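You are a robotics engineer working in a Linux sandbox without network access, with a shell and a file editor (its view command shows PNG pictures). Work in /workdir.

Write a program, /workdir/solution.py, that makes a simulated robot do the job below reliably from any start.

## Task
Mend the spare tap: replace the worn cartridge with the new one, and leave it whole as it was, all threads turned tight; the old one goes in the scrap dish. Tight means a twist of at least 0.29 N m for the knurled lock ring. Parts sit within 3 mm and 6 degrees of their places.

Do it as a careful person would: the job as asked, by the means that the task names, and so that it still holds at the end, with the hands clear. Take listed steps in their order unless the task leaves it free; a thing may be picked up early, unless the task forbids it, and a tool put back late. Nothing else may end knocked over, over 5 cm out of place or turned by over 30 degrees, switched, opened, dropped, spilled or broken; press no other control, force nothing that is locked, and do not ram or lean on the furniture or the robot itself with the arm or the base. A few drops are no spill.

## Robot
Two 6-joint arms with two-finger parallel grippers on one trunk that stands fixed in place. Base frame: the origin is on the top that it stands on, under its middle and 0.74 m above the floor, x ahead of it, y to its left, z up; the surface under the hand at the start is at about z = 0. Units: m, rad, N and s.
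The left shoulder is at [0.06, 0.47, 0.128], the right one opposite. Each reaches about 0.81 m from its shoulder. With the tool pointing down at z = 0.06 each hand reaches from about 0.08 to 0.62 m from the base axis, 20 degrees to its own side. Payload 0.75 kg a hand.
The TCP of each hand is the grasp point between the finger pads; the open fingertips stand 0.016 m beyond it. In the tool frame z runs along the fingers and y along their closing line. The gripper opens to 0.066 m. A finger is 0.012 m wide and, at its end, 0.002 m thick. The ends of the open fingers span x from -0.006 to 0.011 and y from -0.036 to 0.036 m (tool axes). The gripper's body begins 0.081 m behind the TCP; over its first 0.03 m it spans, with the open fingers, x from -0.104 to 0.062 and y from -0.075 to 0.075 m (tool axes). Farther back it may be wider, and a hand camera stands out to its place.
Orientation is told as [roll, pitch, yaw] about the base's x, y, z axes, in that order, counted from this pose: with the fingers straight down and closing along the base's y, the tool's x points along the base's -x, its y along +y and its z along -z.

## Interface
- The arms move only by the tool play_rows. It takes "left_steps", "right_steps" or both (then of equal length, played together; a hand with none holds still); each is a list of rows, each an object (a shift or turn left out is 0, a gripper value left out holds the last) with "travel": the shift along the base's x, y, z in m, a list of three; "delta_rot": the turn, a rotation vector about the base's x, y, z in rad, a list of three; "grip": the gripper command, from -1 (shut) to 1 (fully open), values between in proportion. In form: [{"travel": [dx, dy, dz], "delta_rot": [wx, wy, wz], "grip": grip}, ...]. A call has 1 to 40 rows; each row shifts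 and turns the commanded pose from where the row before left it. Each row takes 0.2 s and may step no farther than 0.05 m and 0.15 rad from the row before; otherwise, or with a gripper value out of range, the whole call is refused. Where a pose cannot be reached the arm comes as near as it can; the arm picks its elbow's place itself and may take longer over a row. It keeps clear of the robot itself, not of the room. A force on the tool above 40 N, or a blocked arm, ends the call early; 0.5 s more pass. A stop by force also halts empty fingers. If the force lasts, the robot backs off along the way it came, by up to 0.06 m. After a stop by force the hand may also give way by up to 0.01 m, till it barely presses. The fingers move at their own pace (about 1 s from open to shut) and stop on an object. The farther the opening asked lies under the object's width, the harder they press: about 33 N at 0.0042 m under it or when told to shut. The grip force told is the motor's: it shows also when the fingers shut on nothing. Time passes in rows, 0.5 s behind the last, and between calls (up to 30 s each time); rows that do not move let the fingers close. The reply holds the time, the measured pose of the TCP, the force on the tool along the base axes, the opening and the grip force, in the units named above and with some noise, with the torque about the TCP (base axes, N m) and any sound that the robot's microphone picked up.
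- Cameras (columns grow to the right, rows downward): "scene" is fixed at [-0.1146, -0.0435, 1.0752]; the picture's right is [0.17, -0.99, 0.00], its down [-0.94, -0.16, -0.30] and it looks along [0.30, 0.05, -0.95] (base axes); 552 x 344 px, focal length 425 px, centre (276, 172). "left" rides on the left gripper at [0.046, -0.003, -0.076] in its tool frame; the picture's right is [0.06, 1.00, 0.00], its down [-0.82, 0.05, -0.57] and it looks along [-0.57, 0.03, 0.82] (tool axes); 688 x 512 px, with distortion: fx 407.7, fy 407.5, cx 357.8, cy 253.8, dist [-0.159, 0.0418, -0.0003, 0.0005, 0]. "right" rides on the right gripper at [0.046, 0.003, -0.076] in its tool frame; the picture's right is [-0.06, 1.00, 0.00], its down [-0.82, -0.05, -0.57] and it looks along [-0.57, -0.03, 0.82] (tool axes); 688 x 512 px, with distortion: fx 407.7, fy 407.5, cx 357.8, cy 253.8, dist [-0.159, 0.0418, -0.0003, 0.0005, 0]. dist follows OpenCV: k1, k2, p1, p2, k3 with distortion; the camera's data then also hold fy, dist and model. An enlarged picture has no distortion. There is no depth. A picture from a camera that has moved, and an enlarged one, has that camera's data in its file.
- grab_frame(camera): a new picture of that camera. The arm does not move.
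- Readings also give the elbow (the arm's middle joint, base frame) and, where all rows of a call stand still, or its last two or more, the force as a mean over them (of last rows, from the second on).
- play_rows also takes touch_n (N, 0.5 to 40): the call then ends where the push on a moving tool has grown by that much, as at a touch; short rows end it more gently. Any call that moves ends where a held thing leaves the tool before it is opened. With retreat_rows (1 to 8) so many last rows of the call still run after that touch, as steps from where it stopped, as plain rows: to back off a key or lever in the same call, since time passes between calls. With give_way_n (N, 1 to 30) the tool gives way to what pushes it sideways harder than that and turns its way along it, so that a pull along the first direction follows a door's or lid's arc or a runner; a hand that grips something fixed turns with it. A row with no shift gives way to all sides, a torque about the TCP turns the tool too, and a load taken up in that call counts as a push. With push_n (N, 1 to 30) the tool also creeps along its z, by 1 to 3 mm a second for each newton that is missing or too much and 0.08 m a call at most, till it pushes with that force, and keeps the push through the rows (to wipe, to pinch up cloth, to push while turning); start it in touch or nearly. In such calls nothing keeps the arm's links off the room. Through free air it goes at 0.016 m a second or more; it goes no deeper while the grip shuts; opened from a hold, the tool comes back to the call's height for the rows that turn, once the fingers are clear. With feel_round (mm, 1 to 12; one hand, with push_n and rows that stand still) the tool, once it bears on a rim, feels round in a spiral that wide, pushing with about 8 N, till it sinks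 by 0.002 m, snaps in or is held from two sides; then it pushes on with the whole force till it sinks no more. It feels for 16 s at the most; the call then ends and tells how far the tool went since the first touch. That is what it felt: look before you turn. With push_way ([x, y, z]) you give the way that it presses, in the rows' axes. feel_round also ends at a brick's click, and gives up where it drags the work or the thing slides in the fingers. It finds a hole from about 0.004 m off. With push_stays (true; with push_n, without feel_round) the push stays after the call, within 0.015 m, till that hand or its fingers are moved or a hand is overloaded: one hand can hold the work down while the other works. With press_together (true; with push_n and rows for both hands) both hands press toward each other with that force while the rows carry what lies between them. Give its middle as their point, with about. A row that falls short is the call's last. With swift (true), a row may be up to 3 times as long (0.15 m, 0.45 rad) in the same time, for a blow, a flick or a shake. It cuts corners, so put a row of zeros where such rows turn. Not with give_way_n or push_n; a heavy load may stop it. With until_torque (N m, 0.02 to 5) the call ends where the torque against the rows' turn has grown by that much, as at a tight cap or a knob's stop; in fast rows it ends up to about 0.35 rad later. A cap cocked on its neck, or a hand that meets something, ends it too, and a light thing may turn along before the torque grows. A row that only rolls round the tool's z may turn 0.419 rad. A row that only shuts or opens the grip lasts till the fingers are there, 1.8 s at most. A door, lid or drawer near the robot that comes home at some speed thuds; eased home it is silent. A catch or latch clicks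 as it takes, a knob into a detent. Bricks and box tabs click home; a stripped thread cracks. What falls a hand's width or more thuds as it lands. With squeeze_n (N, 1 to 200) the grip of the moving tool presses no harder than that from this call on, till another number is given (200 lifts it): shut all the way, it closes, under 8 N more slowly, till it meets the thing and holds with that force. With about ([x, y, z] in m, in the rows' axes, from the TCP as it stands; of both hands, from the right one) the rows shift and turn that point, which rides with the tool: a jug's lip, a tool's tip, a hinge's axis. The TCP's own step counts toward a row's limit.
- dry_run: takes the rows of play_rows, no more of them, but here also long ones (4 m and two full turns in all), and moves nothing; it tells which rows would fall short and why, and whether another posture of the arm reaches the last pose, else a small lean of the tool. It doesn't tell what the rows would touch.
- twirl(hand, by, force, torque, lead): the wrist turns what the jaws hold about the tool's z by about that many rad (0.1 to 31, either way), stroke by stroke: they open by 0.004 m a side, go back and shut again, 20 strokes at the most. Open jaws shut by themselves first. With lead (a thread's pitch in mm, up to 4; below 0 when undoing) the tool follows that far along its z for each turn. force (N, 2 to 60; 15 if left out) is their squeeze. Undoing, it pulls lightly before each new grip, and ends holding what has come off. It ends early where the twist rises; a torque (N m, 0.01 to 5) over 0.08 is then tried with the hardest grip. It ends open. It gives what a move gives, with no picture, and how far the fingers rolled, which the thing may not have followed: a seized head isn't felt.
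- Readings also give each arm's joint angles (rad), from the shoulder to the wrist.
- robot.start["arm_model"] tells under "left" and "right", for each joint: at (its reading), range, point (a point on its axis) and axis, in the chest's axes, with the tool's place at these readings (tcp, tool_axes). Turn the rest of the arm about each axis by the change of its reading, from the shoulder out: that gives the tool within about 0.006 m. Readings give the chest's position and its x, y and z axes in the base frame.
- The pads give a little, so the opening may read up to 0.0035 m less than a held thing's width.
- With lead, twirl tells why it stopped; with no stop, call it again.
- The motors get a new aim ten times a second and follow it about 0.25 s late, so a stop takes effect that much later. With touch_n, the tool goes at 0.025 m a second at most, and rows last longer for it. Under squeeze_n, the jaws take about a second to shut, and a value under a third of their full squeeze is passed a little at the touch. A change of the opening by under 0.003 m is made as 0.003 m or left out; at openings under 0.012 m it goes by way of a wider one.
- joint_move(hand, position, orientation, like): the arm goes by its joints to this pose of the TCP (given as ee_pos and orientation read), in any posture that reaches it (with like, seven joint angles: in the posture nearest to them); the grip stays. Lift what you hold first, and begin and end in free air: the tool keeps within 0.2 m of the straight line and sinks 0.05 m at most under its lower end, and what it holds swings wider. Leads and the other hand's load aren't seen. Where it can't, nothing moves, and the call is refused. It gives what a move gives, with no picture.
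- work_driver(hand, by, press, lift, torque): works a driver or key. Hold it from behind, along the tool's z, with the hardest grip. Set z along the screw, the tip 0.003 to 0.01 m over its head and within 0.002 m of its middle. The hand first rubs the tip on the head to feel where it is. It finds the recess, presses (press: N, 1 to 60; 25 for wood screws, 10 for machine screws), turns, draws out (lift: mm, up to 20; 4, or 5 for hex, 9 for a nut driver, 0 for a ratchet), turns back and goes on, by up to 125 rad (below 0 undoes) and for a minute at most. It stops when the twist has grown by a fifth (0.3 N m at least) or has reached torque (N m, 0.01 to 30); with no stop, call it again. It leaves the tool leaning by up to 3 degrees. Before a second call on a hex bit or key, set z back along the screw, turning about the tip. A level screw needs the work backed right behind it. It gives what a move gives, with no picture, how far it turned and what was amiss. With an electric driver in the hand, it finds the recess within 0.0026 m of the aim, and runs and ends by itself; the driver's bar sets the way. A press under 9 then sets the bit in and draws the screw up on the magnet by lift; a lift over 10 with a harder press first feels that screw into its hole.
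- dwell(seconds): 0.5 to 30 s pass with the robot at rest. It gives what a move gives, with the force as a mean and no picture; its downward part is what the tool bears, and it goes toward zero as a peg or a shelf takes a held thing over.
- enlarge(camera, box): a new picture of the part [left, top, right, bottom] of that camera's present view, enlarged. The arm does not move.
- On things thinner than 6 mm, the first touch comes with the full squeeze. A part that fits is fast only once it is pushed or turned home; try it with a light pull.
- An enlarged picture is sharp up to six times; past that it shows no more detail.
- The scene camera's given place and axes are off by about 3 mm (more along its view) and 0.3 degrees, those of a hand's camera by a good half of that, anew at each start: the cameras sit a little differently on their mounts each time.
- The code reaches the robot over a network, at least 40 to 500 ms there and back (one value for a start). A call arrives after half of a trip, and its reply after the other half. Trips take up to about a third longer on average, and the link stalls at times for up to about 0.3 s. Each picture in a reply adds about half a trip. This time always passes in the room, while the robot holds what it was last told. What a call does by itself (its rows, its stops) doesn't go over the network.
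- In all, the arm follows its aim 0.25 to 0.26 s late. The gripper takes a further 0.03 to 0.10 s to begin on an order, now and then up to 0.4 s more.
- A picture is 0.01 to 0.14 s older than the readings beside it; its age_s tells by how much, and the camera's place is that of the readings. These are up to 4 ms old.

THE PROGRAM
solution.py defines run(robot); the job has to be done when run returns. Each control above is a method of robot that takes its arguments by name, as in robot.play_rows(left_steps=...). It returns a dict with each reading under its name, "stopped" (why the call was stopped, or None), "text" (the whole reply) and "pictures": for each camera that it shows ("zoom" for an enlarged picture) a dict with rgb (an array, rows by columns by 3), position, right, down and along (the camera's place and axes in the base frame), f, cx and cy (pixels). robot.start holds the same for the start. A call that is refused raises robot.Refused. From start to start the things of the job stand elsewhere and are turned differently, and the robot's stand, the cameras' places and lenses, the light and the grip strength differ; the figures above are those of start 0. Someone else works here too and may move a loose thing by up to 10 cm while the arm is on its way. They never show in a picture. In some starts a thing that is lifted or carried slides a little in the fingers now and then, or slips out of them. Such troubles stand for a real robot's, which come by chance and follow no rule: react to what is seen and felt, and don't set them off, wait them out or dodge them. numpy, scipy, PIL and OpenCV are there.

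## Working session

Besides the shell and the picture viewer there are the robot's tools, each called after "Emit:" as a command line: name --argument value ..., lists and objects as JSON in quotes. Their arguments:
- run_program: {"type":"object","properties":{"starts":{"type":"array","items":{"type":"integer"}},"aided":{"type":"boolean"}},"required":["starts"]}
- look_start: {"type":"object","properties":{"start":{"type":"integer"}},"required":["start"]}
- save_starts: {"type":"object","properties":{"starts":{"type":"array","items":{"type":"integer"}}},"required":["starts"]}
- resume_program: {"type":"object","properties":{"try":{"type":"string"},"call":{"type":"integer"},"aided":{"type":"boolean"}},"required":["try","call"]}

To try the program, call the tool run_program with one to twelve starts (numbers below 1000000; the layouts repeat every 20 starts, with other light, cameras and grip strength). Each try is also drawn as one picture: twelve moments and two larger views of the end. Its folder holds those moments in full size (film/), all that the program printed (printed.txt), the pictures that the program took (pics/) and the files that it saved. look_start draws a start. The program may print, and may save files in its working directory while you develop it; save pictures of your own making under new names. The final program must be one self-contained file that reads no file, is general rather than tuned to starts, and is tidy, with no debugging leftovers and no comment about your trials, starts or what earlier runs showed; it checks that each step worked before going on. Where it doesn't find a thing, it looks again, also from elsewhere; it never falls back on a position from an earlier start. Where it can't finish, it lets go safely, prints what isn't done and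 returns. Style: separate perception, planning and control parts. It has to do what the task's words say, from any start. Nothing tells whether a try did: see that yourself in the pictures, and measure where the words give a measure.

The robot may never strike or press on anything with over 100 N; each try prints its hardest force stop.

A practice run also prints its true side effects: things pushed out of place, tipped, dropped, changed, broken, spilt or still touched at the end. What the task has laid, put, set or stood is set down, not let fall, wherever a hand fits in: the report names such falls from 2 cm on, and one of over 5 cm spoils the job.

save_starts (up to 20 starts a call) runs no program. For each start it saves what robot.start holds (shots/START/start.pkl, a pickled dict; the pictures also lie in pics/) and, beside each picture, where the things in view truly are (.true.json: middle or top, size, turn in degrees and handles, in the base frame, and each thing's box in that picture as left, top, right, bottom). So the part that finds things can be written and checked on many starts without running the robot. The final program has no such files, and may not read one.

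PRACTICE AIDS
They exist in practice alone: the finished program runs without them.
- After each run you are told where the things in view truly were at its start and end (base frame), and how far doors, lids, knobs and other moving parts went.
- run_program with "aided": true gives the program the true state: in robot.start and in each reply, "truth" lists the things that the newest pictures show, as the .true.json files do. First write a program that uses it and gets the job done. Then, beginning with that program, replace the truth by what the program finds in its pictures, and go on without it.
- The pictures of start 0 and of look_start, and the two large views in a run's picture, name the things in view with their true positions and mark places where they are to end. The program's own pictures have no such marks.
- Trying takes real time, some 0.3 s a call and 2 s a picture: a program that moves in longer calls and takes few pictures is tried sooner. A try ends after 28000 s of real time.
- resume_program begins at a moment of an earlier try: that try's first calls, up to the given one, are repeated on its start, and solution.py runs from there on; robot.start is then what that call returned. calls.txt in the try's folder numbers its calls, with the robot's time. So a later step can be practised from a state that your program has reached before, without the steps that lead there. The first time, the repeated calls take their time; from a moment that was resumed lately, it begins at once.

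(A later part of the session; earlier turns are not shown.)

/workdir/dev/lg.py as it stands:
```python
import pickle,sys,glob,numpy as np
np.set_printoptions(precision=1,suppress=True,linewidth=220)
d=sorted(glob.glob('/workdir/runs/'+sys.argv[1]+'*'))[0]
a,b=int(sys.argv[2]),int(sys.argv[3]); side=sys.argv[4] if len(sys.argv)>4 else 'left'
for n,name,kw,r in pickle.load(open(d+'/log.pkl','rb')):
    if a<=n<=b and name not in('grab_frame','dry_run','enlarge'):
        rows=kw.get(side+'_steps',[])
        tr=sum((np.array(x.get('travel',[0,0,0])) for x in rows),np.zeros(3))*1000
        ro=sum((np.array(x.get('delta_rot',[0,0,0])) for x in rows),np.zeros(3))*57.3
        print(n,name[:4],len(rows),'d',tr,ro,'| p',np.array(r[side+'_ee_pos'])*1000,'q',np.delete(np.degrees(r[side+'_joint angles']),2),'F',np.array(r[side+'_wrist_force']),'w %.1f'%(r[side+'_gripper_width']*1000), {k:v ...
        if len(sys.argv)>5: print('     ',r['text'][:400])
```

View /workdir/pics/z2.png

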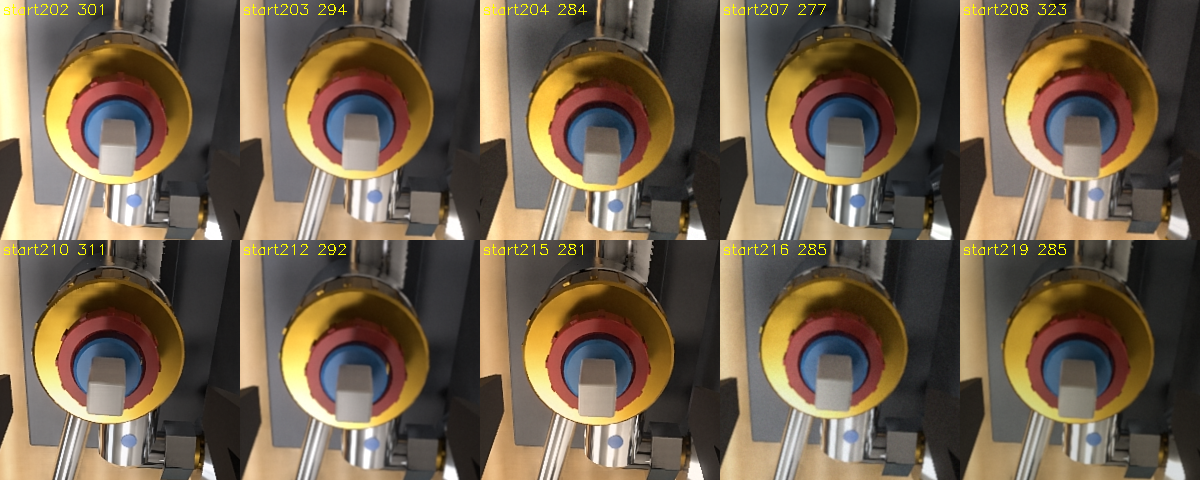

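Emit:
run_program --starts '[202,300,301,305,306,309,311,313,314,317,318,322]' --aided true

```text
start 202: the program ran to its end; ended at 691 s after 314 calls; force stops 0; side effects: none; picture: runs/042_start202/film.png
truly, at the start (base frame, m): new cartridge middle [0.268, -0.155, 0.047], turned -60.0 degrees; cover dome middle [0.223, 0.03, 0.129], turned -90.0 degrees; tap handle middle [0.19, 0.03, 0.168], turned -90.0 degrees; scrap dish inside top [0.168, -0.245, 0.013], turned -90.0 degrees; scrap dish middle [0.168, -0.245, 0.022], turned -90.0 degrees; tap leaflet middle [0.439, -0.011, 0.133], turned -93.0 degrees; tap stand middle [0.231, 0.003, 0.065], turned -90.0 degrees; tap parts board middle [0.208, 0.03, 0.01], turned -90.0 degrees; yellow t-shirt middle [0.369, -0.507, 0.037], its own corners (two of the hem, then the upper outer ends) [[0.373, -0.586, 0.006], [0.365, -0.514, 0.006], [0.467, -0.458, 0.006], [0.292, -0.562, 0.006]], the middle of its top edge [0.392, -0.423, 0.01], 21% lying open; washing basket middle [0.378, -0.51, 0.04], turned 0.0 degrees; trap leaflet middle [0.667, 0.462, 0.133], turned -90.0 degrees
truly, at the end (base frame, m): cover dome middle [0.223, 0.03, 0.129], turned -90.0 degrees; tap handle middle [0.19, 0.031, 0.168], turned -90.0 degrees; worn cartridge middle [0.167, -0.243, 0.051], turned -90.0 degrees; scrap dish inside top [0.168, -0.245, 0.013], turned -90.0 degrees; scrap dish middle [0.168, -0.245, 0.022], turned -90.0 degrees; yellow t-shirt middle [0.369, -0.507, 0.037], its own corners (two of the hem, then the upper outer ends) [[0.373, -0.586, 0.006], [0.365, -0.514, 0.006], [0.467, -0.458, 0.006], [0.292, -0.562, 0.006]], the middle of its top edge [0.392, -0.423, 0.01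], 21% lying open; washing basket middle [0.378, -0.51, 0.04], turned 0.0 degrees; tap stand middle [0.23, 0.003, 0.065], turned -90.0 degrees; tap leaflet middle [0.439, -0.011, 0.133], turned -93.0 degrees; tap parts board middle [0.208, 0.03, 0.01], turned -90.0 degrees; trap leaflet middle [0.667, 0.462, 0.133], turned -90.0 degrees

start 300: the program ran to its end; ended at 636 s after 290 calls; force stops 0; side effects: none; picture: runs/042_start300/film.png
truly, at the start (base frame, m): new cartridge middle [0.268, -0.155, 0.047], turned -60.0 degrees; cover dome middle [0.223, 0.03, 0.129], turned -90.0 degrees; tap handle middle [0.19, 0.03, 0.168], turned -90.0 degrees; scrap dish inside top [0.168, -0.245, 0.013], turned -90.0 degrees; tap stand middle [0.231, 0.003, 0.065], turned -90.0 degrees; tap leaflet middle [0.444, 0.047, 0.133], turned -87.0 degrees; tap parts board middle [0.208, 0.03, 0.01], turned -90.0 degrees; scrap dish middle [0.168, -0.245, 0.022], turned -90.0 degrees; yellow t-shirt middle [0.369, -0.507, 0.037], its own corners (two of the hem, then the upper outer ends) [[0.373, -0.586, 0.006], [0.365, -0.514, 0.006], [0.467, -0.458, 0.006], [0.292, -0.562, 0.006]], the middle of its top edge [0.392, -0.423, 0.01], 21% lying open; washing basket middle [0.378, -0.51, 0.04], turned 0.0 degrees; filter leaflet middle [0.667, 0.03, 0.133], turned -90.0 degrees
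truly, at the end (base frame, m): cover dome middle [0.223, 0.031, 0.129], turned -90.0 degrees; tap handle middle [0.189, 0.031, 0.168], turned -90.0 degrees; worn cartridge middle [0.169, -0.244, 0.051], turned -90.0 degrees; scrap dish inside top [0.168, -0.245, 0.013], turned -90.0 degrees; scrap dish middle [0.168, -0.245, 0.022], turned -90.0 degrees; yellow t-shirt middle [0.369, -0.507, 0.037], its own corners (two of the hem, then the upper outer ends) [[0.373, -0.586, 0.006], [0.365, -0.514, 0.006], [0.467, -0.458, 0.006], [0.292, -0.562, 0.006]], the middle of its top edge [0.392, -0.423, 0.01], 21% lying open; washing basket middle [0.378, -0.51, 0.04], turned 0.0 degrees; tap stand middle [0.23, 0.004, 0.065], turned -90.0 degrees; tap parts board middle [0.208, 0.03, 0.01], turned -90.0 degrees; tap leaflet middle [0.444, 0.047, 0.133], turned -87.0 degrees; trap leaflet middle [0.667, 0.462, 0.133], turned -90.0 degrees

start 301: the program ran to its end; ended at 720 s after 273 calls; force stops 0; side effects: none; picture: runs/042_start301/film.png
truly, at the start (base frame, m): new cartridge middle [0.268, -0.155, 0.047], turned -60.0 degrees; cover dome middle [0.223, 0.03, 0.129], turned -90.0 degrees; tap handle middle [0.19, 0.03, 0.168], turned -90.0 degrees; scrap dish inside top [0.255, -0.251, 0.013], turned 4.0 degrees; tap stand middle [0.231, 0.003, 0.065], turned -90.0 degrees; scrap dish middle [0.255, -0.251, 0.022], turned 4.0 degrees; tap leaflet middle [0.439, -0.063, 0.133], turned -91.0 degrees; tap parts board middle [0.208, 0.03, 0.01], turned -90.0 degrees; yellow t-shirt middle [0.369, -0.507, 0.037], its own corners (two of the hem, then the upper outer ends) [[0.373, -0.586, 0.006], [0.365, -0.514, 0.006], [0.467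, -0.458, 0.006], [0.292, -0.562, 0.006]], the middle of its top edge [0.392, -0.423, 0.01], 21% lying open; washing basket middle [0.378, -0.51, 0.04], turned 0.0 degrees; filter leaflet middle [0.667, 0.03, 0.133], turned -90.0 degrees
truly, at the end (base frame, m): cover dome middle [0.223, 0.031, 0.129], turned -90.0 degrees; tap handle middle [0.189, 0.03, 0.168], turned -90.0 degrees; worn cartridge middle [0.257, -0.25, 0.05], turned -89.0 degrees; scrap dish inside top [0.255, -0.251, 0.013], turned 4.0 degrees; scrap dish middle [0.255, -0.251, 0.022], turned 4.0 degrees; yellow t-shirt middle [0.369, -0.507, 0.037], its own corners (two of the hem, then the upper outer ends) [[0.373, -0.586, 0.006], [0.365, -0.514, 0.006], [0.467, -0.458, 0.006], [0.292, -0.562, 0.006]], the middle of its top edge [0.392, -0.423, 0.01], 21% lying open; washing basket middle [0.378, -0.51, 0.04], turned 0.0 degrees; tap leaflet middle [0.439, -0.063, 0.133], turned -91.0 degrees; tap stand middle [0.23, 0.003, 0.065], turned -90.0 degrees; tap parts board middle [0.208, 0.03, 0.01], turned -90.0 degrees; trap leaflet middle [0.667, 0.462, 0.133], turned -90.0 degrees

start 305: the program ran to its end; ended at 659 s after 288 calls; force stops 0; side effects: none; picture: runs/042_start305/film.png
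truly, at the start (base frame, m): new cartridge middle [0.268, -0.155, 0.047], turned -60.0 degrees; cover dome middle [0.223, 0.03, 0.129], turned -90.0 degrees; tap handle middle [0.19, 0.03, 0.168], turned -90.0 degrees; scrap dish inside top [0.168, -0.245, 0.013], turned -90.0 degrees; tap stand middle [0.231, 0.003, 0.065], turned -90.0 degrees; tap leaflet middle [0.444, -0.041, 0.133], turned -86.0 degrees; tap parts board middle [0.208, 0.03, 0.01], turned -90.0 degrees; scrap dish middle [0.168, -0.245, 0.022], turned -90.0 degrees; yellow t-shirt middle [0.369, -0.507, 0.037], its own corners (two of the hem, then the upper outer ends) [[0.373, -0.586, 0.006], [0.365, -0.514, 0.006], [0.467, -0.458, 0.006], [0.292, -0.562, 0.006]], the middle of its top edge [0.392, -0.423, 0.01], 21% lying open; filter leaflet middle [0.667, 0.03, 0.133], turned -90.0 degrees; washing basket middle [0.378, -0.51, 0.04], turned 0.0 degrees
truly, at the end (base frame, m): cover dome middle [0.223, 0.03, 0.129], turned -90.0 degrees; tap handle middle [0.19, 0.03, 0.168], turned -90.0 degrees; worn cartridge middle [0.169, -0.246, 0.051], turned -90.0 degrees; scrap dish inside top [0.168, -0.245, 0.013], turned -90.0 degrees; scrap dish middle [0.168, -0.245, 0.022], turned -90.0 degrees; yellow t-shirt middle [0.369, -0.507, 0.037], its own corners (two of the hem, then the upper outer ends) [[0.373, -0.586, 0.006], [0.365, -0.514, 0.006], [0.467, -0.458, 0.006], [0.292, -0.562, 0.006]], the middle of its top edge [0.392, -0.423, 0.01], 21% lying open; washing basket middle [0.378, -0.51, 0.04], turned 0.0 degrees; tap leaflet middle [0.444, -0.041, 0.133], turned -86.0 degrees; tap stand middle [0.23, 0.003, 0.065], turned -90.0 degrees; tap parts board middle [0.208, 0.03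, 0.01], turned -90.0 degrees; trap leaflet middle [0.667, 0.462, 0.133], turned -90.0 degrees

start 306: the program ran to its end; ended at 682 s after 306 calls; force stops 0; side effects: none; picture: runs/042_start306/film.png
truly, at the start (base frame, m): new cartridge middle [0.268, -0.155, 0.047], turned -60.0 degrees; cover dome middle [0.223, 0.03, 0.129], turned -90.0 degrees; tap handle middle [0.19, 0.03, 0.168], turned -90.0 degrees; scrap dish inside top [0.238, -0.248, 0.013], turned -8.0 degrees; scrap dish middle [0.238, -0.248, 0.022], turned -8.0 degrees; tap stand middle [0.231, 0.003, 0.065], turned -90.0 degrees; tap leaflet middle [0.437, 0.048, 0.133], turned -94.0 degrees; tap parts board middle [0.208, 0.03, 0.01], turned -90.0 degrees; yellow t-shirt middle [0.369, -0.507, 0.037], its own corners (two of the hem, then the upper outer ends) [[0.373, -0.586, 0.006], [0.365, -0.514, 0.006], [0.467, -0.458, 0.006], [0.292, -0.562, 0.006]], the middle of its top edge [0.392, -0.423, 0.01], 21% lying open; trap leaflet middle [0.667, 0.462, 0.133], turned -90.0 degrees; washing basket middle [0.378, -0.51, 0.04], turned 0.0 degrees
truly, at the end (base frame, m): cover dome middle [0.223, 0.03, 0.129], turned -90.0 degrees; tap handle middle [0.19, 0.03, 0.168], turned -90.0 degrees; worn cartridge middle [0.238, -0.247, 0.051], turned -90.0 degrees; scrap dish inside top [0.238, -0.248, 0.013], turned -8.0 degrees; scrap dish middle [0.238, -0.248, 0.022], turned -8.0 degrees; yellow t-shirt middle [0.369, -0.507, 0.037], its own corners (two of the hem, then the upper outer ends) [[0.373, -0.586, 0.006], [0.365, -0.514, 0.006], [0.467, -0.458, 0.006], [0.292, -0.562, 0.006]], the middle of its top edge [0.392, -0.423, 0.01], 21% lying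 open; washing basket middle [0.378, -0.51, 0.04], turned 0.0 degrees; tap stand middle [0.231, 0.002, 0.065], turned -90.0 degrees; tap parts board middle [0.208, 0.03, 0.01], turned -90.0 degrees; tap leaflet middle [0.437, 0.048, 0.133], turned -94.0 degrees; trap leaflet middle [0.667, 0.462, 0.133], turned -90.0 degrees

start 309: the program ran to its end; ended at 664 s after 296 calls; force stops 0; side effects: none; picture: runs/042_start309/film.png
truly, at the start (base frame, m): new cartridge middle [0.268, -0.155, 0.047], turned -60.0 degrees; cover dome middle [0.223, 0.03, 0.129], turned -90.0 degrees; tap handle middle [0.19, 0.03, 0.168], turned -90.0 degrees; scrap dish inside top [0.168, -0.245, 0.013], turned -90.0 degrees; tap stand middle [0.231, 0.003, 0.065], turned -90.0 degrees; tap leaflet middle [0.444, -0.006, 0.133], turned -93.0 degrees; tap parts board middle [0.208, 0.03, 0.01], turned -90.0 degrees; scrap dish middle [0.168, -0.245, 0.022], turned -90.0 degrees; yellow t-shirt middle [0.369, -0.507, 0.037], its own corners (two of the hem, then the upper outer ends) [[0.373, -0.586, 0.006], [0.365, -0.514, 0.006], [0.467, -0.458, 0.006], [0.292, -0.562, 0.006]], the middle of its top edge [0.392, -0.423, 0.01], 21% lying open; washing basket middle [0.378, -0.51, 0.04], turned 0.0 degrees; filter leaflet middle [0.667, 0.03, 0.133], turned -90.0 degrees
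truly, at the end (base frame, m): cover dome middle [0.223, 0.029, 0.129], turned -89.0 degrees; tap handle middle [0.19, 0.029, 0.168], turned -91.0 degrees; worn cartridge middle [0.169, -0.243, 0.051], turned -89.0 degrees; scrap dish inside top [0.168, -0.245, 0.013], turned -90.0 degrees; scrap dish middle [0.168, -0.245, 0.022], turned -90.0 degrees; yellow t-shirt middle [0.369, -0.507, 0.037], its own corners (two of the hem, then the upper outer ends) [[0.373, -0.586, 0.006], [0.365, -0.514, 0.006], [0.467, -0.458, 0.006], [0.292, -0.562, 0.006]], the middle of its top edge [0.392, -0.423, 0.01], 21% lying open; washing basket middle [0.378, -0.51, 0.04], turned 0.0 degrees; tap stand middle [0.231, 0.001, 0.065], turned -90.0 degrees; tap leaflet middle [0.444, -0.006, 0.133], turned -93.0 degrees; tap parts board middle [0.208, 0.029, 0.01], turned -90.0 degrees; trap leaflet middle [0.667, 0.462, 0.133], turned -90.0 degrees

start 311: the program ran to its end; ended at 779 s after 296 calls; force stops 0; side effects: none; picture: runs/042_start311/film.png
truly, at the start (base frame, m): new cartridge middle [0.218, -0.205, 0.047], turned -60.0 degrees; cover dome middle [0.173, -0.02, 0.129], turned -90.0 degrees; tap handle middle [0.14, -0.02, 0.168], turned -90.0 degrees; scrap dish middle [0.118, -0.295, 0.022], turned -90.0 degrees; tap leaflet middle [0.391, -0.049, 0.133], turned -85.0 degrees; yellow t-shirt middle [0.319, -0.557, 0.037], its own corners (two of the hem, then the upper outer ends) [[0.323, -0.636, 0.006], [0.315, -0.564, 0.006], [0.417, -0.508, 0.006], [0.242, -0.612, 0.006]], the middle of its top edge [0.342, -0.473, 0.01], 21% lying open; trap leaflet middle [0.617, 0.412, 0.133], turned -90.0 degrees; washing basket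 middle [0.328, -0.56, 0.04], turned 0.0 degrees; tap stand middle [0.181, -0.047, 0.065], turned -90.0 degrees
truly, at the end (base frame, m): cover dome middle [0.174, -0.021, 0.129], turned -89.0 degrees; tap handle middle [0.14, -0.021, 0.168], turned -89.0 degrees; worn cartridge middle [0.119, -0.294, 0.051], turned -90.0 degrees; scrap dish inside top [0.118, -0.295, 0.013], turned -90.0 degrees; scrap dish middle [0.118, -0.295, 0.022], turned -90.0 degrees; yellow t-shirt middle [0.319, -0.557, 0.037], its own corners (two of the hem, then the upper outer ends) [[0.323, -0.636, 0.006], [0.315, -0.564, 0.006], [0.417, -0.508, 0.006], [0.242, -0.612, 0.006]], the middle of its top edge [0.342, -0.473, 0.01], 21% lying open; washing basket middle [0.328, -0.56, 0.04], turned 0.0 degrees; tap stand middle [0.181, -0.048, 0.065], turned -90.0 degrees; tap leaflet middle [0.391, -0.049, 0.133], turned -85.0 degrees; tap parts board middle [0.158, -0.02, 0.01], turned -90.0 degrees; trap leaflet middle [0.617, 0.412, 0.133], turned -90.0 degrees

start 313: the program ran to its end; ended at 706 s after 311 calls; force stops 0; side effects: none; picture: runs/042_start313/film.png
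truly, at the start (base frame, m): new cartridge middle [0.268, -0.155, 0.047], turned -60.0 degrees; cover dome middle [0.223, 0.03, 0.129], turned -90.0 degrees; tap handle middle [0.19, 0.03, 0.168], turned -90.0 degrees; scrap dish inside top [0.168, -0.245, 0.013], turned -90.0 degrees; tap stand middle [0.231, 0.003, 0.065], turned -90.0 degrees; tap leaflet middle [0.442, 0.073, 0.133], turned -86.0 degrees; tap parts board middle [0.208, 0.03, 0.01], turned -90.0 degrees; scrap dish middle [0.168, -0.245, 0.022], turned -90.0 degrees; yellow t-shirt middle [0.369, -0.507, 0.037], its own corners (two of the hem, then the upper outer ends) [[0.373, -0.586, 0.006], [0.365, -0.514, 0.006], [0.467, -0.458, 0.006], [0.292, -0.562, 0.006]], the middle of its top edge [0.392, -0.423, 0.01], 21% lying open; filter leaflet middle [0.667, 0.03, 0.133], turned -90.0 degrees; washing basket middle [0.378, -0.51, 0.04], turned 0.0 degrees
truly, at the end (base frame, m): cover dome middle [0.223, 0.029, 0.129], turned -90.0 degrees; tap handle middle [0.19, 0.029, 0.168], turned -90.0 degrees; worn cartridge middle [0.169, -0.243, 0.051], turned -90.0 degrees; scrap dish inside top [0.168, -0.244, 0.013], turned -90.0 degrees; scrap dish middle [0.168, -0.244, 0.022], turned -90.0 degrees; yellow t-shirt middle [0.369, -0.507, 0.037], its own corners (two of the hem, then the upper outer ends) [[0.373, -0.586, 0.006], [0.365, -0.514, 0.006], [0.467, -0.458, 0.006], [0.292, -0.562, 0.006]], the middle of its top edge [0.392, -0.423, 0.01], 21% lying open; washing basket middle [0.378, -0.51, 0.04], turned 0.0 degrees; tap stand middle [0.231, 0.002, 0.065], turned -90.0 degrees; tap leaflet middle [0.442, 0.073, 0.133], turned -86.0 degrees; tap parts board middle [0.208,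 0.03, 0.01], turned -90.0 degrees; trap leaflet middle [0.667, 0.462, 0.133], turned -90.0 degrees

start 314: the program ran to its end; ended at 693 s after 295 calls; force stops 0; side effects: none; picture: runs/042_start314/film.png
truly, at the start (base frame, m): new cartridge middle [0.218, -0.205, 0.047], turned -60.0 degrees; cover dome middle [0.173, -0.02, 0.129], turned -90.0 degrees; tap handle middle [0.14, -0.02, 0.168], turned -90.0 degrees; scrap dish inside top [0.118, -0.295, 0.013], turned -90.0 degrees; yellow t-shirt middle [0.319, -0.557, 0.037], its own corners (two of the hem, then the upper outer ends) [[0.323, -0.636, 0.006], [0.315, -0.564, 0.006], [0.417, -0.508, 0.006], [0.242, -0.612, 0.006]], the middle of its top edge [0.342, -0.473, 0.01], 21% lying open; washing basket middle [0.328, -0.56, 0.04], turned 0.0 degrees; trap leaflet middle [0.617, 0.412, 0.133], turned -90.0 degrees; scrap dish middle [0.118, -0.295, 0.022], turned -90.0 degrees
truly, at the end (base frame, m): cover dome middle [0.173, -0.021, 0.129], turned -90.0 degrees; tap handle middle [0.14, -0.021, 0.168], turned -90.0 degrees; worn cartridge middle [0.119, -0.297, 0.051], turned -90.0 degrees; scrap dish inside top [0.118, -0.295, 0.013], turned -90.0 degrees; scrap dish middle [0.118, -0.295, 0.022], turned -90.0 degrees; yellow t-shirt middle [0.319, -0.557, 0.037], its own corners (two of the hem, then the upper outer ends) [[0.323, -0.636, 0.006], [0.315, -0.564, 0.006], [0.417, -0.508, 0.006], [0.242, -0.612, 0.006]], the middle of its top edge [0.342, -0.473, 0.01], 21% lying open; washing basket middle [0.328, -0.56, 0.04], turned 0.0 degrees; tap leaflet middle [0.39, 0.066, 0.133], turned -88.0 degrees; tap stand middle [0.181, -0.048, 0.065],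 turned -90.0 degrees; tap parts board middle [0.158, -0.02, 0.01], turned -90.0 degrees; trap leaflet middle [0.617, 0.412, 0.133], turned -90.0 degrees

start 317: the program ran to its end; ended at 720 s after 301 calls; force stops 0; side effects: none; picture: runs/042_start317/film.png
truly, at the start (base frame, m): new cartridge middle [0.268, -0.155, 0.047], turned -60.0 degrees; cover dome middle [0.223, 0.03, 0.129], turned -90.0 degrees; tap handle middle [0.19, 0.03, 0.168], turned -90.0 degrees; scrap dish inside top [0.168, -0.245, 0.013], turned -90.0 degrees; scrap dish middle [0.168, -0.245, 0.022], turned -90.0 degrees; yellow t-shirt middle [0.369, -0.507, 0.037], its own corners (two of the hem, then the upper outer ends) [[0.373, -0.586, 0.006], [0.365, -0.514, 0.006], [0.467, -0.458, 0.006], [0.292, -0.562, 0.006]], the middle of its top edge [0.392, -0.423, 0.01], 21% lying open; tap leaflet middle [0.442, 0.011, 0.133], turned -86.0 degrees; washing basket middle [0.378, -0.51, 0.04], turned 0.0 degrees; tap stand middle [0.231, 0.003, 0.065], turned -90.0 degrees; trap leaflet middle [0.667, 0.462, 0.133], turned -90.0 degrees; tap parts board middle [0.208, 0.03, 0.01], turned -90.0 degrees
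truly, at the end (base frame, m): cover dome middle [0.223, 0.029, 0.129], turned -90.0 degrees; tap handle middle [0.19, 0.029, 0.168], turned -90.0 degrees; worn cartridge middle [0.169, -0.246, 0.051], turned -90.0 degrees; scrap dish inside top [0.168, -0.245, 0.013], turned -90.0 degrees; scrap dish middle [0.168, -0.245, 0.022], turned -90.0 degrees; yellow t-shirt middle [0.369, -0.507, 0.037], its own corners (two of the hem, then the upper outer ends) [[0.373, -0.586, 0.006], [0.365, -0.514, 0.006], [0.467, -0.458, 0.006], [0.292, -0.562, 0.006]], the middle of its top edge [0.392, -0.423, 0.01], 21% lying open; washing basket middle [0.378, -0.51, 0.04], turned 0.0 degrees; tap stand middle [0.231, 0.002, 0.065], turned -90.0 degrees; tap parts board middle [0.208, 0.03, 0.01], turned -90.0 degrees; tap leaflet middle [0.442, 0.011, 0.133], turned -86.0 degrees; trap leaflet middle [0.667, 0.462, 0.133], turned -90.0 degrees

start 318: the program ran to its end; ended at 699 s after 303 calls; force stops 0; side effects: none; picture: runs/042_start318/film.png
truly, at the start (base frame, m): new cartridge middle [0.218, -0.205, 0.047], turned -60.0 degrees; cover dome middle [0.173, -0.02, 0.129], turned -90.0 degrees; tap handle middle [0.14, -0.02, 0.168], turned -90.0 degrees; scrap dish inside top [0.118, -0.295, 0.013], turned -90.0 degrees; yellow t-shirt middle [0.319, -0.557, 0.037], its own corners (two of the hem, then the upper outer ends) [[0.323, -0.636, 0.006], [0.315, -0.564, 0.006], [0.417, -0.508, 0.006], [0.242, -0.612, 0.006]], the middle of its top edge [0.342, -0.473, 0.01], 21% lying open; washing basket middle [0.328, -0.56, 0.04], turned 0.0 degrees; scrap dish middle [0.118, -0.295, 0.022], turned -90.0 degrees; trap leaflet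 middle [0.617, 0.412, 0.133], turned -90.0 degrees; tap stand middle [0.181, -0.047, 0.065], turned -90.0 degrees
truly, at the end (base frame, m): cover dome middle [0.173, -0.019, 0.129], turned -89.0 degrees; tap handle middle [0.139, -0.019, 0.168], turned -90.0 degrees; worn cartridge middle [0.119, -0.294, 0.051], turned -90.0 degrees; scrap dish inside top [0.118, -0.295, 0.013], turned -90.0 degrees; scrap dish middle [0.118, -0.295, 0.022], turned -90.0 degrees; yellow t-shirt middle [0.319, -0.557, 0.037], its own corners (two of the hem, then the upper outer ends) [[0.323, -0.636, 0.006], [0.315, -0.564, 0.006], [0.417, -0.508, 0.006], [0.242, -0.612, 0.006]], the middle of its top edge [0.342, -0.473, 0.01], 21% lying open; washing basket middle [0.328, -0.56, 0.04], turned 0.0 degrees; tap leaflet middle [0.393, 0.039, 0.133], turned -92.0 degrees; tap stand middle [0.18, -0.047, 0.065], turned -90.0 degrees; tap parts board middle [0.158, -0.02, 0.01], turned -90.0 degrees; trap leaflet middle [0.617, 0.412, 0.133], turned -90.0 degrees

start 322: the program ran to its end; ended at 666 s after 285 calls; force stops 0; side effects: none; picture: runs/042_start322/film.png
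truly, at the start (base frame, m): new cartridge middle [0.268, -0.155, 0.047], turned -60.0 degrees; cover dome middle [0.223, 0.03, 0.129], turned -90.0 degrees; tap handle middle [0.19, 0.03, 0.168], turned -90.0 degrees; scrap dish inside top [0.168, -0.245, 0.013], turned -90.0 degrees; tap stand middle [0.231, 0.003, 0.065], turned -90.0 degrees; tap leaflet middle [0.439, -0.011, 0.133], turned -93.0 degrees; tap parts board middle [0.208, 0.03, 0.01], turned -90.0 degrees; scrap dish middle [0.168, -0.245, 0.022], turned -90.0 degrees; filter leaflet middle [0.667, 0.03, 0.133], turned -90.0 degrees; yellow t-shirt middle [0.369, -0.507, 0.037], its own corners (two of the hem, then the upper outer ends) [[0.373, -0.586, 0.006], [0.365, -0.514, 0.006], [0.467, -0.458, 0.006], [0.292, -0.562, 0.006]], the middle of its top edge [0.392, -0.423, 0.01], 21% lying open
truly, at the end (base frame, m): cover dome middle [0.223, 0.029, 0.129], turned -90.0 degrees; tap handle middle [0.19, 0.029, 0.168], turned -90.0 degrees; worn cartridge middle [0.169, -0.241, 0.051], turned -90.0 degrees; scrap dish inside top [0.168, -0.245, 0.013], turned -90.0 degrees; scrap dish middle [0.168, -0.245, 0.022], turned -90.0 degrees; yellow t-shirt middle [0.369, -0.507, 0.037], its own corners (two of the hem, then the upper outer ends) [[0.373, -0.586, 0.006], [0.365, -0.514, 0.006], [0.467, -0.458, 0.006], [0.292, -0.562, 0.006]], the middle of its top edge [0.392, -0.423, 0.01], 21% lying open; washing basket middle [0.378, -0.51, 0.04], turned 0.0 degrees; tap stand middle [0.231, 0.002, 0.065], turned -90.0 degrees; tap leaflet middle [0.439, -0.011, 0.133], turned -93.0 degrees; tap parts board middle [0.208, 0.03, 0.01], turned -90.0 degrees; trap leaflet middle [0.667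, 0.462, 0.133], turned -90.0 degrees
```

```bash
cd /workdir; cp final_v1.py solution.py; cat dev/sm.py; python3 dev/sm.py 042 | cut -c1-230; grep -h "^   end" runs/042*/notes.txt | sort | awk '{print}' | grep -v "scrap\|worn" | cut -c1-90 | sort | uniq -c | awk '$3=="heat"||$3=="knurled"||$3=="thrust"||$3=="new"'
```

```text
"""short summary of runs: only what is unusual"""
import sys,glob,re,os
for pat in sys.argv[1:]:
  for d in sorted(glob.glob('/workdir/runs/'+pat+'*')):
    print('#####',os.path.basename(d))
    step='';shown=True;tb=False
    for l in open(d+'/notes.txt'):
        l=l.rstrip(); odd=False
        if l.startswith('== DONE'): print(l); continue
        if l.startswith('=='): step=l; shown=False; continue
        if l.startswith('Traceback'): tb=True
        if tb:
            if not l.startswith(' '): print(l)
            elif 'File' in l: last=l; print(l.split(' in ')[-1],end='>')
            continue
        if l.startswith('   end'):
            if '-e' in sys.argv: print(l[6:].split(' [')[0].split()[-1],l[l.index('['):].rsplit('[',1)[0],end='| ')
            continue
        if l.startswith('    Wnear'): continue
        if l.startswith('    Wstanding'): print(l[:190]); continue
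        m=re.search(r'(near|held|standing|fallen) ([a-z ]+?) (\d\.\d\d) (\d+) ',l)
        if m:
            e=re.search(r'err \[(.*?)\]',l); e=[float(x) for x in e.group(1).split()] if e else [0]
            s=re.search(r'slide \[(.*?)\]',l); s=[float(x) for x in s.group(1).split()] if s else [0]
            odd=float(m.group(3))<0.55 or max(map(abs,e))>2.5 or 'truetilt' in l or max(map(abs,s))>3.5
        m=re.search(r'look \d+ . at \[.*?\] (NOFIT )?(\d+) (\d\.\d\d) inn \[(.*?)\]',l)
        if m: odd=odd or bool(m.group(1)) or 'NOMOUNT' in l or float(m.group(3))<0.65
        if re.search(r'ODD|MOVED|SHORT|Trying|DROP|lower False|pull False x[2-9]|Not |  ! (?!.*torque grew)|  ~ \d+ (?!pop|snap)',l): odd=True
        if odd:
            if not shown: print(step); shown=True
            print(l[:190])
    print()
##### 042_start202
== 0 find the new cartridge and the dish (call 2, t 6)
    standing scrap dish 0.63 33 [ -55.5 -278.     8.3] err [-0.5 -3.  -1.2] 0.1
    fallen scrap dish 0.65 35 [ -55.5 -278.4    8.7] err [-0.5 -3.4 -0.8] -0.1
    fallen scrap dish 0.77 106 [ -55.3 -277.9    8.5] err [-0.3 -2.9 -1. ] -0.1 1s
    fallen scrap dish 0.77 106 [ -55.3 -277.9    8.5] err [-0.3 -2.9 -1. ] -0.1 1s
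== 5 take off the lock ring (call 63, t 134)
    held lock ring 0.94 82 [-44.8 299.8  57.4] err [ 0.2 -0.2 -0.1] (yaw -121) truetilt 3 slide [-0.9  0.1  1.5 -0.1  2.8 -0.6]
== 11 put back the heat limit ring (call 234, t 518)
  ODDplacing 241 [ 54 152  27] yaw -60 pitch 10 roll 0 tilt 9 0.2s
    held heat limit ring 0.73 75 [ 54.9 149.4  60.4] err [-0.1 -1.6  0.9] (yaw 30) truetilt 10 slide [ 0.1  0.  -0.5 -0.1  0.6  0. ]
  ODDplacing 243 [ 54 151  27] yaw -60 pitch 10 roll 0 tilt 9 0.2s
== DONE (call 314, t 691)

##### 042_start300
== DONE (call 290, t 636)

##### 042_start301
== DONE (call 273, t 720)

##### 042_start305
== DONE (call 288, t 659)

##### 042_start306
== 7 put the worn cartridge in the scrap dish (call 106, t 239)
  MOVED 120 scrap dish [ 0.  0. -1.] -1.0
  MOVED 121 scrap dish [0. 0. 0.] 1.0
== 8 fit the new cartridge (call 123, t 276)
    lower False calls 135-144 miss [ 0.  -0.6 25.2  0.7 -0.3  0.1] F [ -6. -19. -10.]
Trying again: the new cartridge does not go down.
== 10 put back the lock ring (call 177, t 396)
    held lock ring 0.74 82 [  2.2   0.2 176.2] err [ 0.2 -0.8  1.7] (yaw -121) truetilt 2 slide [ 0.1  0.1 -0.8 -0.2  3.  -0.1]
== DONE (call 306, t 682)

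##### 042_start309
== DONE (call 296, t 664)

##### 042_start311
== 10 put back the lock ring (call 160, t 423)
    held lock ring 0.91 83 [  0.7  -1.3 174.7] err [-0.3 -1.3  0.2] (yaw -121) truetilt 2 slide [ 0.1  0.1  0.3 -0.2  1.6  0. ]
== DONE (call 296, t 779)

##### 042_start313
== 3 take off the cover dome (call 26, t 55)
  ! 32 stopped in row 7 (left hand): the held thing left the tool; the commanded pose is now the measured one
Trying again: the left hand was stopped on its way.
== 4 take off the heat limit ring (call 52, t 118)
    lower False calls 61-68 miss [ 0.2 -1.5  3.2 -0.4 -0.3 -0.2] F [-1.  1.  4.]
== 7 put the worn cartridge in the scrap dish (call 123, t 289)
    lower False calls 133-136 miss [ 0.9  1.4  5.6  0.6 -0.2 -0.2] F [-0. -2. 11.]
== 12 put back the cover dome (call 248, t 566)
    lower False calls 257-265 miss [ 0.2  0.3  7.5 -0.7 -0.3 -0. ] F [ 2. -7. 10.]
Trying again: the cover dome does not go down.
    held cover dome 0.88 78 [  0.3   0.4 170.2] err [-0.7  0.4  0.2] (yaw -0) slide [-0.5  0.1  5.5  0.1  0.2  0. ]
== DONE (call 311, t 706)

##### 042_start314
== DONE (call 295, t 693)

##### 042_start317
== 5 take off the lock ring (call 56, t 127)
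    held lock ring 0.89 82 [-44.7 300.   56.7] err [-0.7 -1.   0.2] (yaw -122) truetilt 2 slide [-1.5  0.1 -0.1 -0.6  1.5  0.4]
== 8 fit the new cartridge (call 124, t 295)
    lower False calls 135-144 miss [ 0.3  0.2  4.2  0.6 -0.1 -0.1] F [-1.  1. -0.]
== 10 put back the lock ring (call 162, t 390)
  ! 168 stopped in row 7 (left hand): the held thing left the tool; the commanded pose is now the measured one
Trying again: the left hand was stopped on its way.
== DONE (call 301, t 720)

##### 042_start318
    Wstanding cover dome 0.88 100 [-63.2 220.1   8.5] err [-0.2 -1.9 -0.5] (yaw 1)
== 11 put back the heat limit ring (call 239, t 544)
    standing heat limit ring 0.00 0  TRUE [  0.    1.  133.5] yaw -0.0  tilt 0
== DONE (call 303, t 699)

##### 042_start322
== 7 put the worn cartridge in the scrap dish (call 110, t 260)
    near scrap dish 0.98 50 [ -55.5 -272.     8.3] err [-0.5  3.  -1.2] -0.0
== DONE (call 285, t 666)

      1    end heat limit ring [  0.   0. 138.] -87.0 0 [134. 143.]
      2    end heat limit ring [  0.   0. 138.] -90.0 0 [134. 143.]
      2    end heat limit ring [  0.   1. 138.] -90.0 0 [134. 143.]
      3    end heat limit ring [  0.  -1. 138.] -90.0 0 [134. 143.]
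      3    end heat limit ring [  1.  -1. 138.] -90.0 0 [134. 143.]
      1    end heat limit ring [ -1.   0. 138.] -90.0 0 [134. 143.]
      1    end knurled lock ring [  0.   0. 123.] 115.0 0 [113. 134.]
      1    end knurled lock ring [  0.   0. 123.] 139.0 0 [113. 134.]
      1    end knurled lock ring [  0.   0. 123.] 140.0 0 [113. 134.]
      1    end knurled lock ring [  0.   0. 123.] 80.0 0 [113. 134.]
      1    end knurled lock ring [  0.   0. 123.] 82.0 0 [113. 134.]
      1    end knurled lock ring [  0.   1. 123.] 139.0 0 [113. 134.]
      1    end knurled lock ring [  0.  -1. 123.] 125.0 0 [113. 134.]
      1    end knurled lock ring [  0.  -1. 123.] 136.0 0 [113. 134.]
      2    end knurled lock ring [  0.  -1. 123.] 137.0 0 [113. 134.]
      1    end knurled lock ring [  0.  -1. 123.] 82.0 0 [113. 134.]
      1    end knurled lock ring [  1.  -1. 123.] 137.0 0 [113. 134.]
      1    end new cartridge [  0.   0. 128.] -90.0 0 [ 91. 166.]
      2    end new cartridge [  0.   1. 128.] -90.0 0 [ 91. 166.]
      2    end new cartridge [  0.   1. 128.] -91.0 0 [ 91. 166.]
      1    end new cartridge [  0.  -1. 128.] -89.0 0 [ 91. 166.]
      2    end new cartridge [  0.  -1. 128.] -90.0 0 [ 91. 166.]
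      1    end new cartridge [  0.  -1. 128.] -91.0 0 [ 91. 166.]
      1    end new cartridge [  1.   0. 128.] -90.0 0 [ 91. 166.]
      1    end new cartridge [  1.   0. 128.] -91.0 0 [ 91. 166.]
      1    end new cartridge [  1.  -1. 128.] -92.0 0 [ 91. 166.]
      1    end thrust ring [  0.   0. 128.] -90.0 0 [126. 131.]
      1    end thrust ring [  0.   1. 128.] -90.0 0 [126. 131.]
      3    end thrust ring [  0.   1. 128.] -91.0 0 [126. 131.]
      3    end thrust ring [  0.  -1. 128.] -90.0 0 [126. 131.]
      1    end thrust ring [  0.  -1. 128.] -91.0 0 [126. 131.]
      2    end thrust ring [  1.   0. 128.] -90.0 0 [126. 131.]
      1    end thrust ring [  1.   0. 128.] -91.0 0 [126. 131.]
```

```bash
cd /workdir; for s in 202 300 301 305 306 309 311 313 314 317 318 322; do echo "$s $(grep '^   end knurled' runs/042_start$s/notes.txt | cut -c26-) :" $(sed -n '/^== 10/,/^== 11/p' runs/042_start$s/notes.txt | grep -o '\[[0-9]*: [^]]*\]' | tail -14 | sed 's/\[[0-9]*: //; s/ w.*//; s/ T/:/' | tr '\n' ' '); done; sed -n '/^== 8/,/^== 9/p' runs/042_start306/notes.txt | cut -c1-180; python3 dev/lg.py 042_start306 132 146 right | cut -c1-200
```

```text
202 [  0.   0. 123.] 115.0 0 [113. 134.] : -54:0.08 -9:0.05 -54:0.1 -54:0.08 -54:0.03 -54:0.09 -8:0.1 -54:0.07 -54:0.04 -54:0.05 -49:-0.49 0:-0.09 0:0.24 -1:0.51
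300 [  0.   1. 123.] 139.0 0 [113. 134.] : -54:0.09 -8:0.04 -54:0.1 -54:0.11 -54:0.1 -54:0.07 -8:0.08 -54:0.12 -54:0.08 -54:0.09 -24:-0.45 0:-0.08 -0:0.24 -0:0.56
301 [  0.   0. 123.] 139.0 0 [113. 134.] : -54:0.07 -9:0.04 -54:0.11 -54:0.1 -54:0.15 -54:0.06 -9:0.07 -54:0.05 -54:0.13 -54:0.07 -24:-0.4 0:-0.02 -0:0.36 -1:0.56
305 [  0.   0. 123.] 80.0 0 [113. 134.] : -54:0.04 -54:0.15 -54:0.07 -54:0.05 -8:-0.01 -54:0.13 -54:0.08 -54:0.07 -54:0.09 -8:0.03 -21:-0.49 0:-0.11 -0:0.23 -0:0.6
306 [  0.   0. 123.] 82.0 0 [113. 134.] : -54:0.04 -54:0.09 -54:0.08 -54:0.05 -8:0.09 -54:0.11 -54:0.09 -54:0.08 -54:0.06 -8:0.06 -20:-0.45 0:-0.03 -0:0.35 -1:0.53
309 [  0.  -1. 123.] 136.0 0 [113. 134.] : -29:-0.3 0:0.05 -0:0.34 -1:0.33 -2:0.13 -1:0.18 -1:0.19 -2:0.13 -1:0.28 -1:0.35 -1:0.43 -1:0.44 -1:0.49 -1:0.51
311 [  1.  -1. 123.] 137.0 0 [113. 134.] : -54:0.05 -8:0.04 -54:0.06 -54:0.12 -54:0.01 -54:0.13 -9:0.1 -54:0.05 -54:0.09 -54:0.07 -22:-0.43 0:0.0 -0:0.39 -0:0.69
313 [  0.  -1. 123.] 137.0 0 [113. 134.] : -54:0.07 -8:0.05 -54:0.08 -54:0.11 -55:0.08 -53:0.07 -8:0.13 -54:0.1 -54:0.08 -54:0.07 -23:-0.37 0:0.01 0:0.35 -1:0.56
314 [  0.  -1. 123.] 125.0 0 [113. 134.] : -54:0.08 -9:0.04 -54:0.05 -54:0.13 -54:0.11 -54:0.03 -8:0.07 -54:0.08 -54:0.12 -54:0.09 -39:-0.45 0:-0.1 0:0.28 -0:0.6
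317 [  0.  -1. 123.] 82.0 0 [113. 134.] : -54:0.1 -54:0.1 -54:0.08 -54:0.04 -9:0.13 -54:0.12 -54:0.08 -54:0.04 -54:0.11 -8:0.14 -20:-0.52 0:-0.1 -0:0.29 -0:0.57
318 [  0.   0. 123.] 140.0 0 [113. 134.] : -54:0.1 -54:0.07 -26:-0.27 0:0.15 -1:0.18 -1:0.14 -2:0.13 -1:0.21 -1:0.25 -1:0.35 -2:0.37 -1:0.41 -1:0.41 -1:0.51
322 [  0.  -1. 123.] 137.0 0 [113. 134.] : -54:0.08 -54:0.08 -9:0.03 -54:0.09 -54:0.1 -54:0.07 -54:0.07 -9:0.08 -54:0.12 -54:0.12 -54:0.09 -22:-0.3 0:0.11 -0:0.5
== 8 fit the new cartridge (call 123, t 276)
  look 125 r at [  45 -184  113] 84 1.01 inn [-0.2  0.3 -0.1] st [ 0.1  0.9 -0. ]
    near new cartridge 0.83 100 [  44.8 -184.4    8.6] err [-0.2  0.6 -0.9] -0.0
  pick 125 r new cartridge w9 cost 0 [  45 -184   83] yaw 120 pitch -0 roll -0
  placing 129 [  0   1 167] yaw 90 pitch -0 roll 0 tilt 0 0.1s
  look 131 r at [  0  -1 208] 59 0.92 inn [ 0.5 -0.4  0.3] st [ 0.   0.8 -0. ]
    held new cartridge 0.68 55 [  0.6  -0.2 132. ] err [ 0.6  0.8 -0.5] -0.6 slide [-0.1  0.4 -0.7 -0.5  0.1  0.3]
  placing 131 [  0   0 167] yaw 90 pitch -0 roll 1 tilt 0 0.1s
    lower False calls 135-144 miss [ 0.  -0.6 25.2  0.7 -0.3  0.1] F [ -6. -19. -10.]
Trying again: the new cartridge does not go down.
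  placing 145 [  0   0 167] yaw 90 pitch -0 roll 1 tilt 0 0.0s
  look 147 r at [ -1   0 212] 58 0.91 inn [-0.1 -0.   0. ] st [ 0.1  0.8 -0. ]
    held new cartridge 0.73 55 [  0.2   1.  136.5] err [0.2 2.  0. ] -0.8 slide [ 0.  -0.1 -0.2 -0.1  0.2 -0.1]
  placing 147 [  0   0 167] yaw 90 pitch -0 roll 1 tilt 0 0.1s
    lower True calls 152-159 miss [ 0.3  0.3  0.7  0.2 -0.1  0.1] F [ 6. 15.  6.]
  look 162 r at [  0   0 193] 94 0.99 inn [0.1 0.3 0.2] st [ 0.1  0.5 -0. ]
    near new cartridge 0.85 87 [ 0.8  0.9 91.4] err [-0.2  0.9  0.9] -0.8
== 9 put back the thrust ring (call 162, t 362)
132 play 6 d [-0.5  0.9 -3.3] [-0.2 -0.1  0.3] | p [225.   28.6 199.9] q [ 72.5  40.7  33.2  -2.2 107.2 -20.3] F [ 4.1 12.8  6.7] w 8.8 {}
133 play 4 d [-0.1 -0.3 -0.1] [0.1 0.  0. ] | p [224.2  27.6 197. ] q [ 72.5  40.2  34.7  -2.  106.4 -20.3] F [ 5.3 17.9  7.3] w 8.8 {}
134 play 6 d [0.2 0.2 3.2] [ 0.3 -0.1  0. ] | p [225.1  28.9 195.5] q [ 72.5  41.   33.6  -2.1 107.  -20.4] F [ 7.1 22.5  7.2] w 8.8 {}
135 play 6 d [-0.1 -0.6  3.6] [ 0.4 -0.1 -0. ] | p [224.6  28.1 200.4] q [ 72.5  40.7  33.3  -2.  107.4 -20.4] F [ 0.9  5.1 -0.1] w 8.8 {}
136 play 8 d [ 0.3  0.7 -9.3] [-0.  -0.   0.1] | p [224.8  28.1 195.3] q [ 72.4  39.3  36.7  -2.  104.8 -20.4] F [-0.8  0.8 -1.8] w 8.8 {}
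137 play 8 d [ 0.1  0.4 -5. ] [-0. -0.  0.] | p [224.8  27.4 195.1] q [ 72.4  38.2  38.7  -1.9 103.3 -20.5] F [ -5.6 -16.9  -9.3] w 8.8 {}
138 play 18 d [-0.2 -0.5  6.7] [-0. -0. -0.] | p [224.7  28.2 197.9] q [ 72.4  39.5  35.8  -2.  105.4 -20.6] F [ 5.3 17.   6.6] w 8.8 {}
139 play 8 d [ 0.1  0.3 -4.2] [-0. -0.  0.] | p [224.9  28.3 193.7] q [ 72.4  39.1  37.4  -1.9 104.2 -20.3] F [ -2.9 -10.   -5.5] w 8.8 {}
140 play 8 d [ 0.1  0.3 -4.1] [-0. -0.  0.] | p [224.9  27.9 192.4] q [ 72.5  38.5  38.8  -2.2 103.1 -20.3] F [-0.2 -1.9 -0.8] w 8.8 {}
141 play 26 d [-0.2 -0.4  5.6] [ 0.  0. -0.] | p [226.4  28.3 196. ] q [ 72.3  39.6  36.   -2.2 105.1 -20.6] F [-0.6 -5.1 -3.6] w 8.8 {}
142 play 8 d [ 0.1  0.2 -3.4] [-0. -0.  0.] | p [225.5  28.1 193.1] q [ 72.4  38.9  37.9  -2.1 103.8 -20.4] F [ -3.9 -13.7  -8.8] w 8.8 {}
143 play 8 d [ 0.1  0.2 -2.9] [-0. -0.  0.] | p [224.8  28.3 187.8] q [ 72.4  38.8  39.1  -2.  103.  -20.4] F [ -4.7 -14.1  -8.5] w 8.8 {}
144 play 8 d [ 0.1  0.4 -5.2] [-0. -0.  0.] | p [225.2  27.7 188.9] q [ 72.4  38.1  40.2  -2.1 102.1 -20.4] F [ -5.8 -18.8  -9.7] w 8.8 {}
145 play 8 d [-0.5 -2.2 24.1] [ 0.7 -0.3  0. ] | p [225.3  27.4 208. ] q [ 72.4  39.3  34.2  -2.2 106.4 -20.5] F [ 5.7 15.1  5.9] w 8.8 {}
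146 play 7 d [-0.2  0.4 -0.2] [-0.7  0.3 -0.1] | p [224.4  27.5 209.9] q [ 72.4  40.2  32.3  -2.1 107.9 -20.5] F [-1.3 -6.3 -4.4] w 8.8 {}
```

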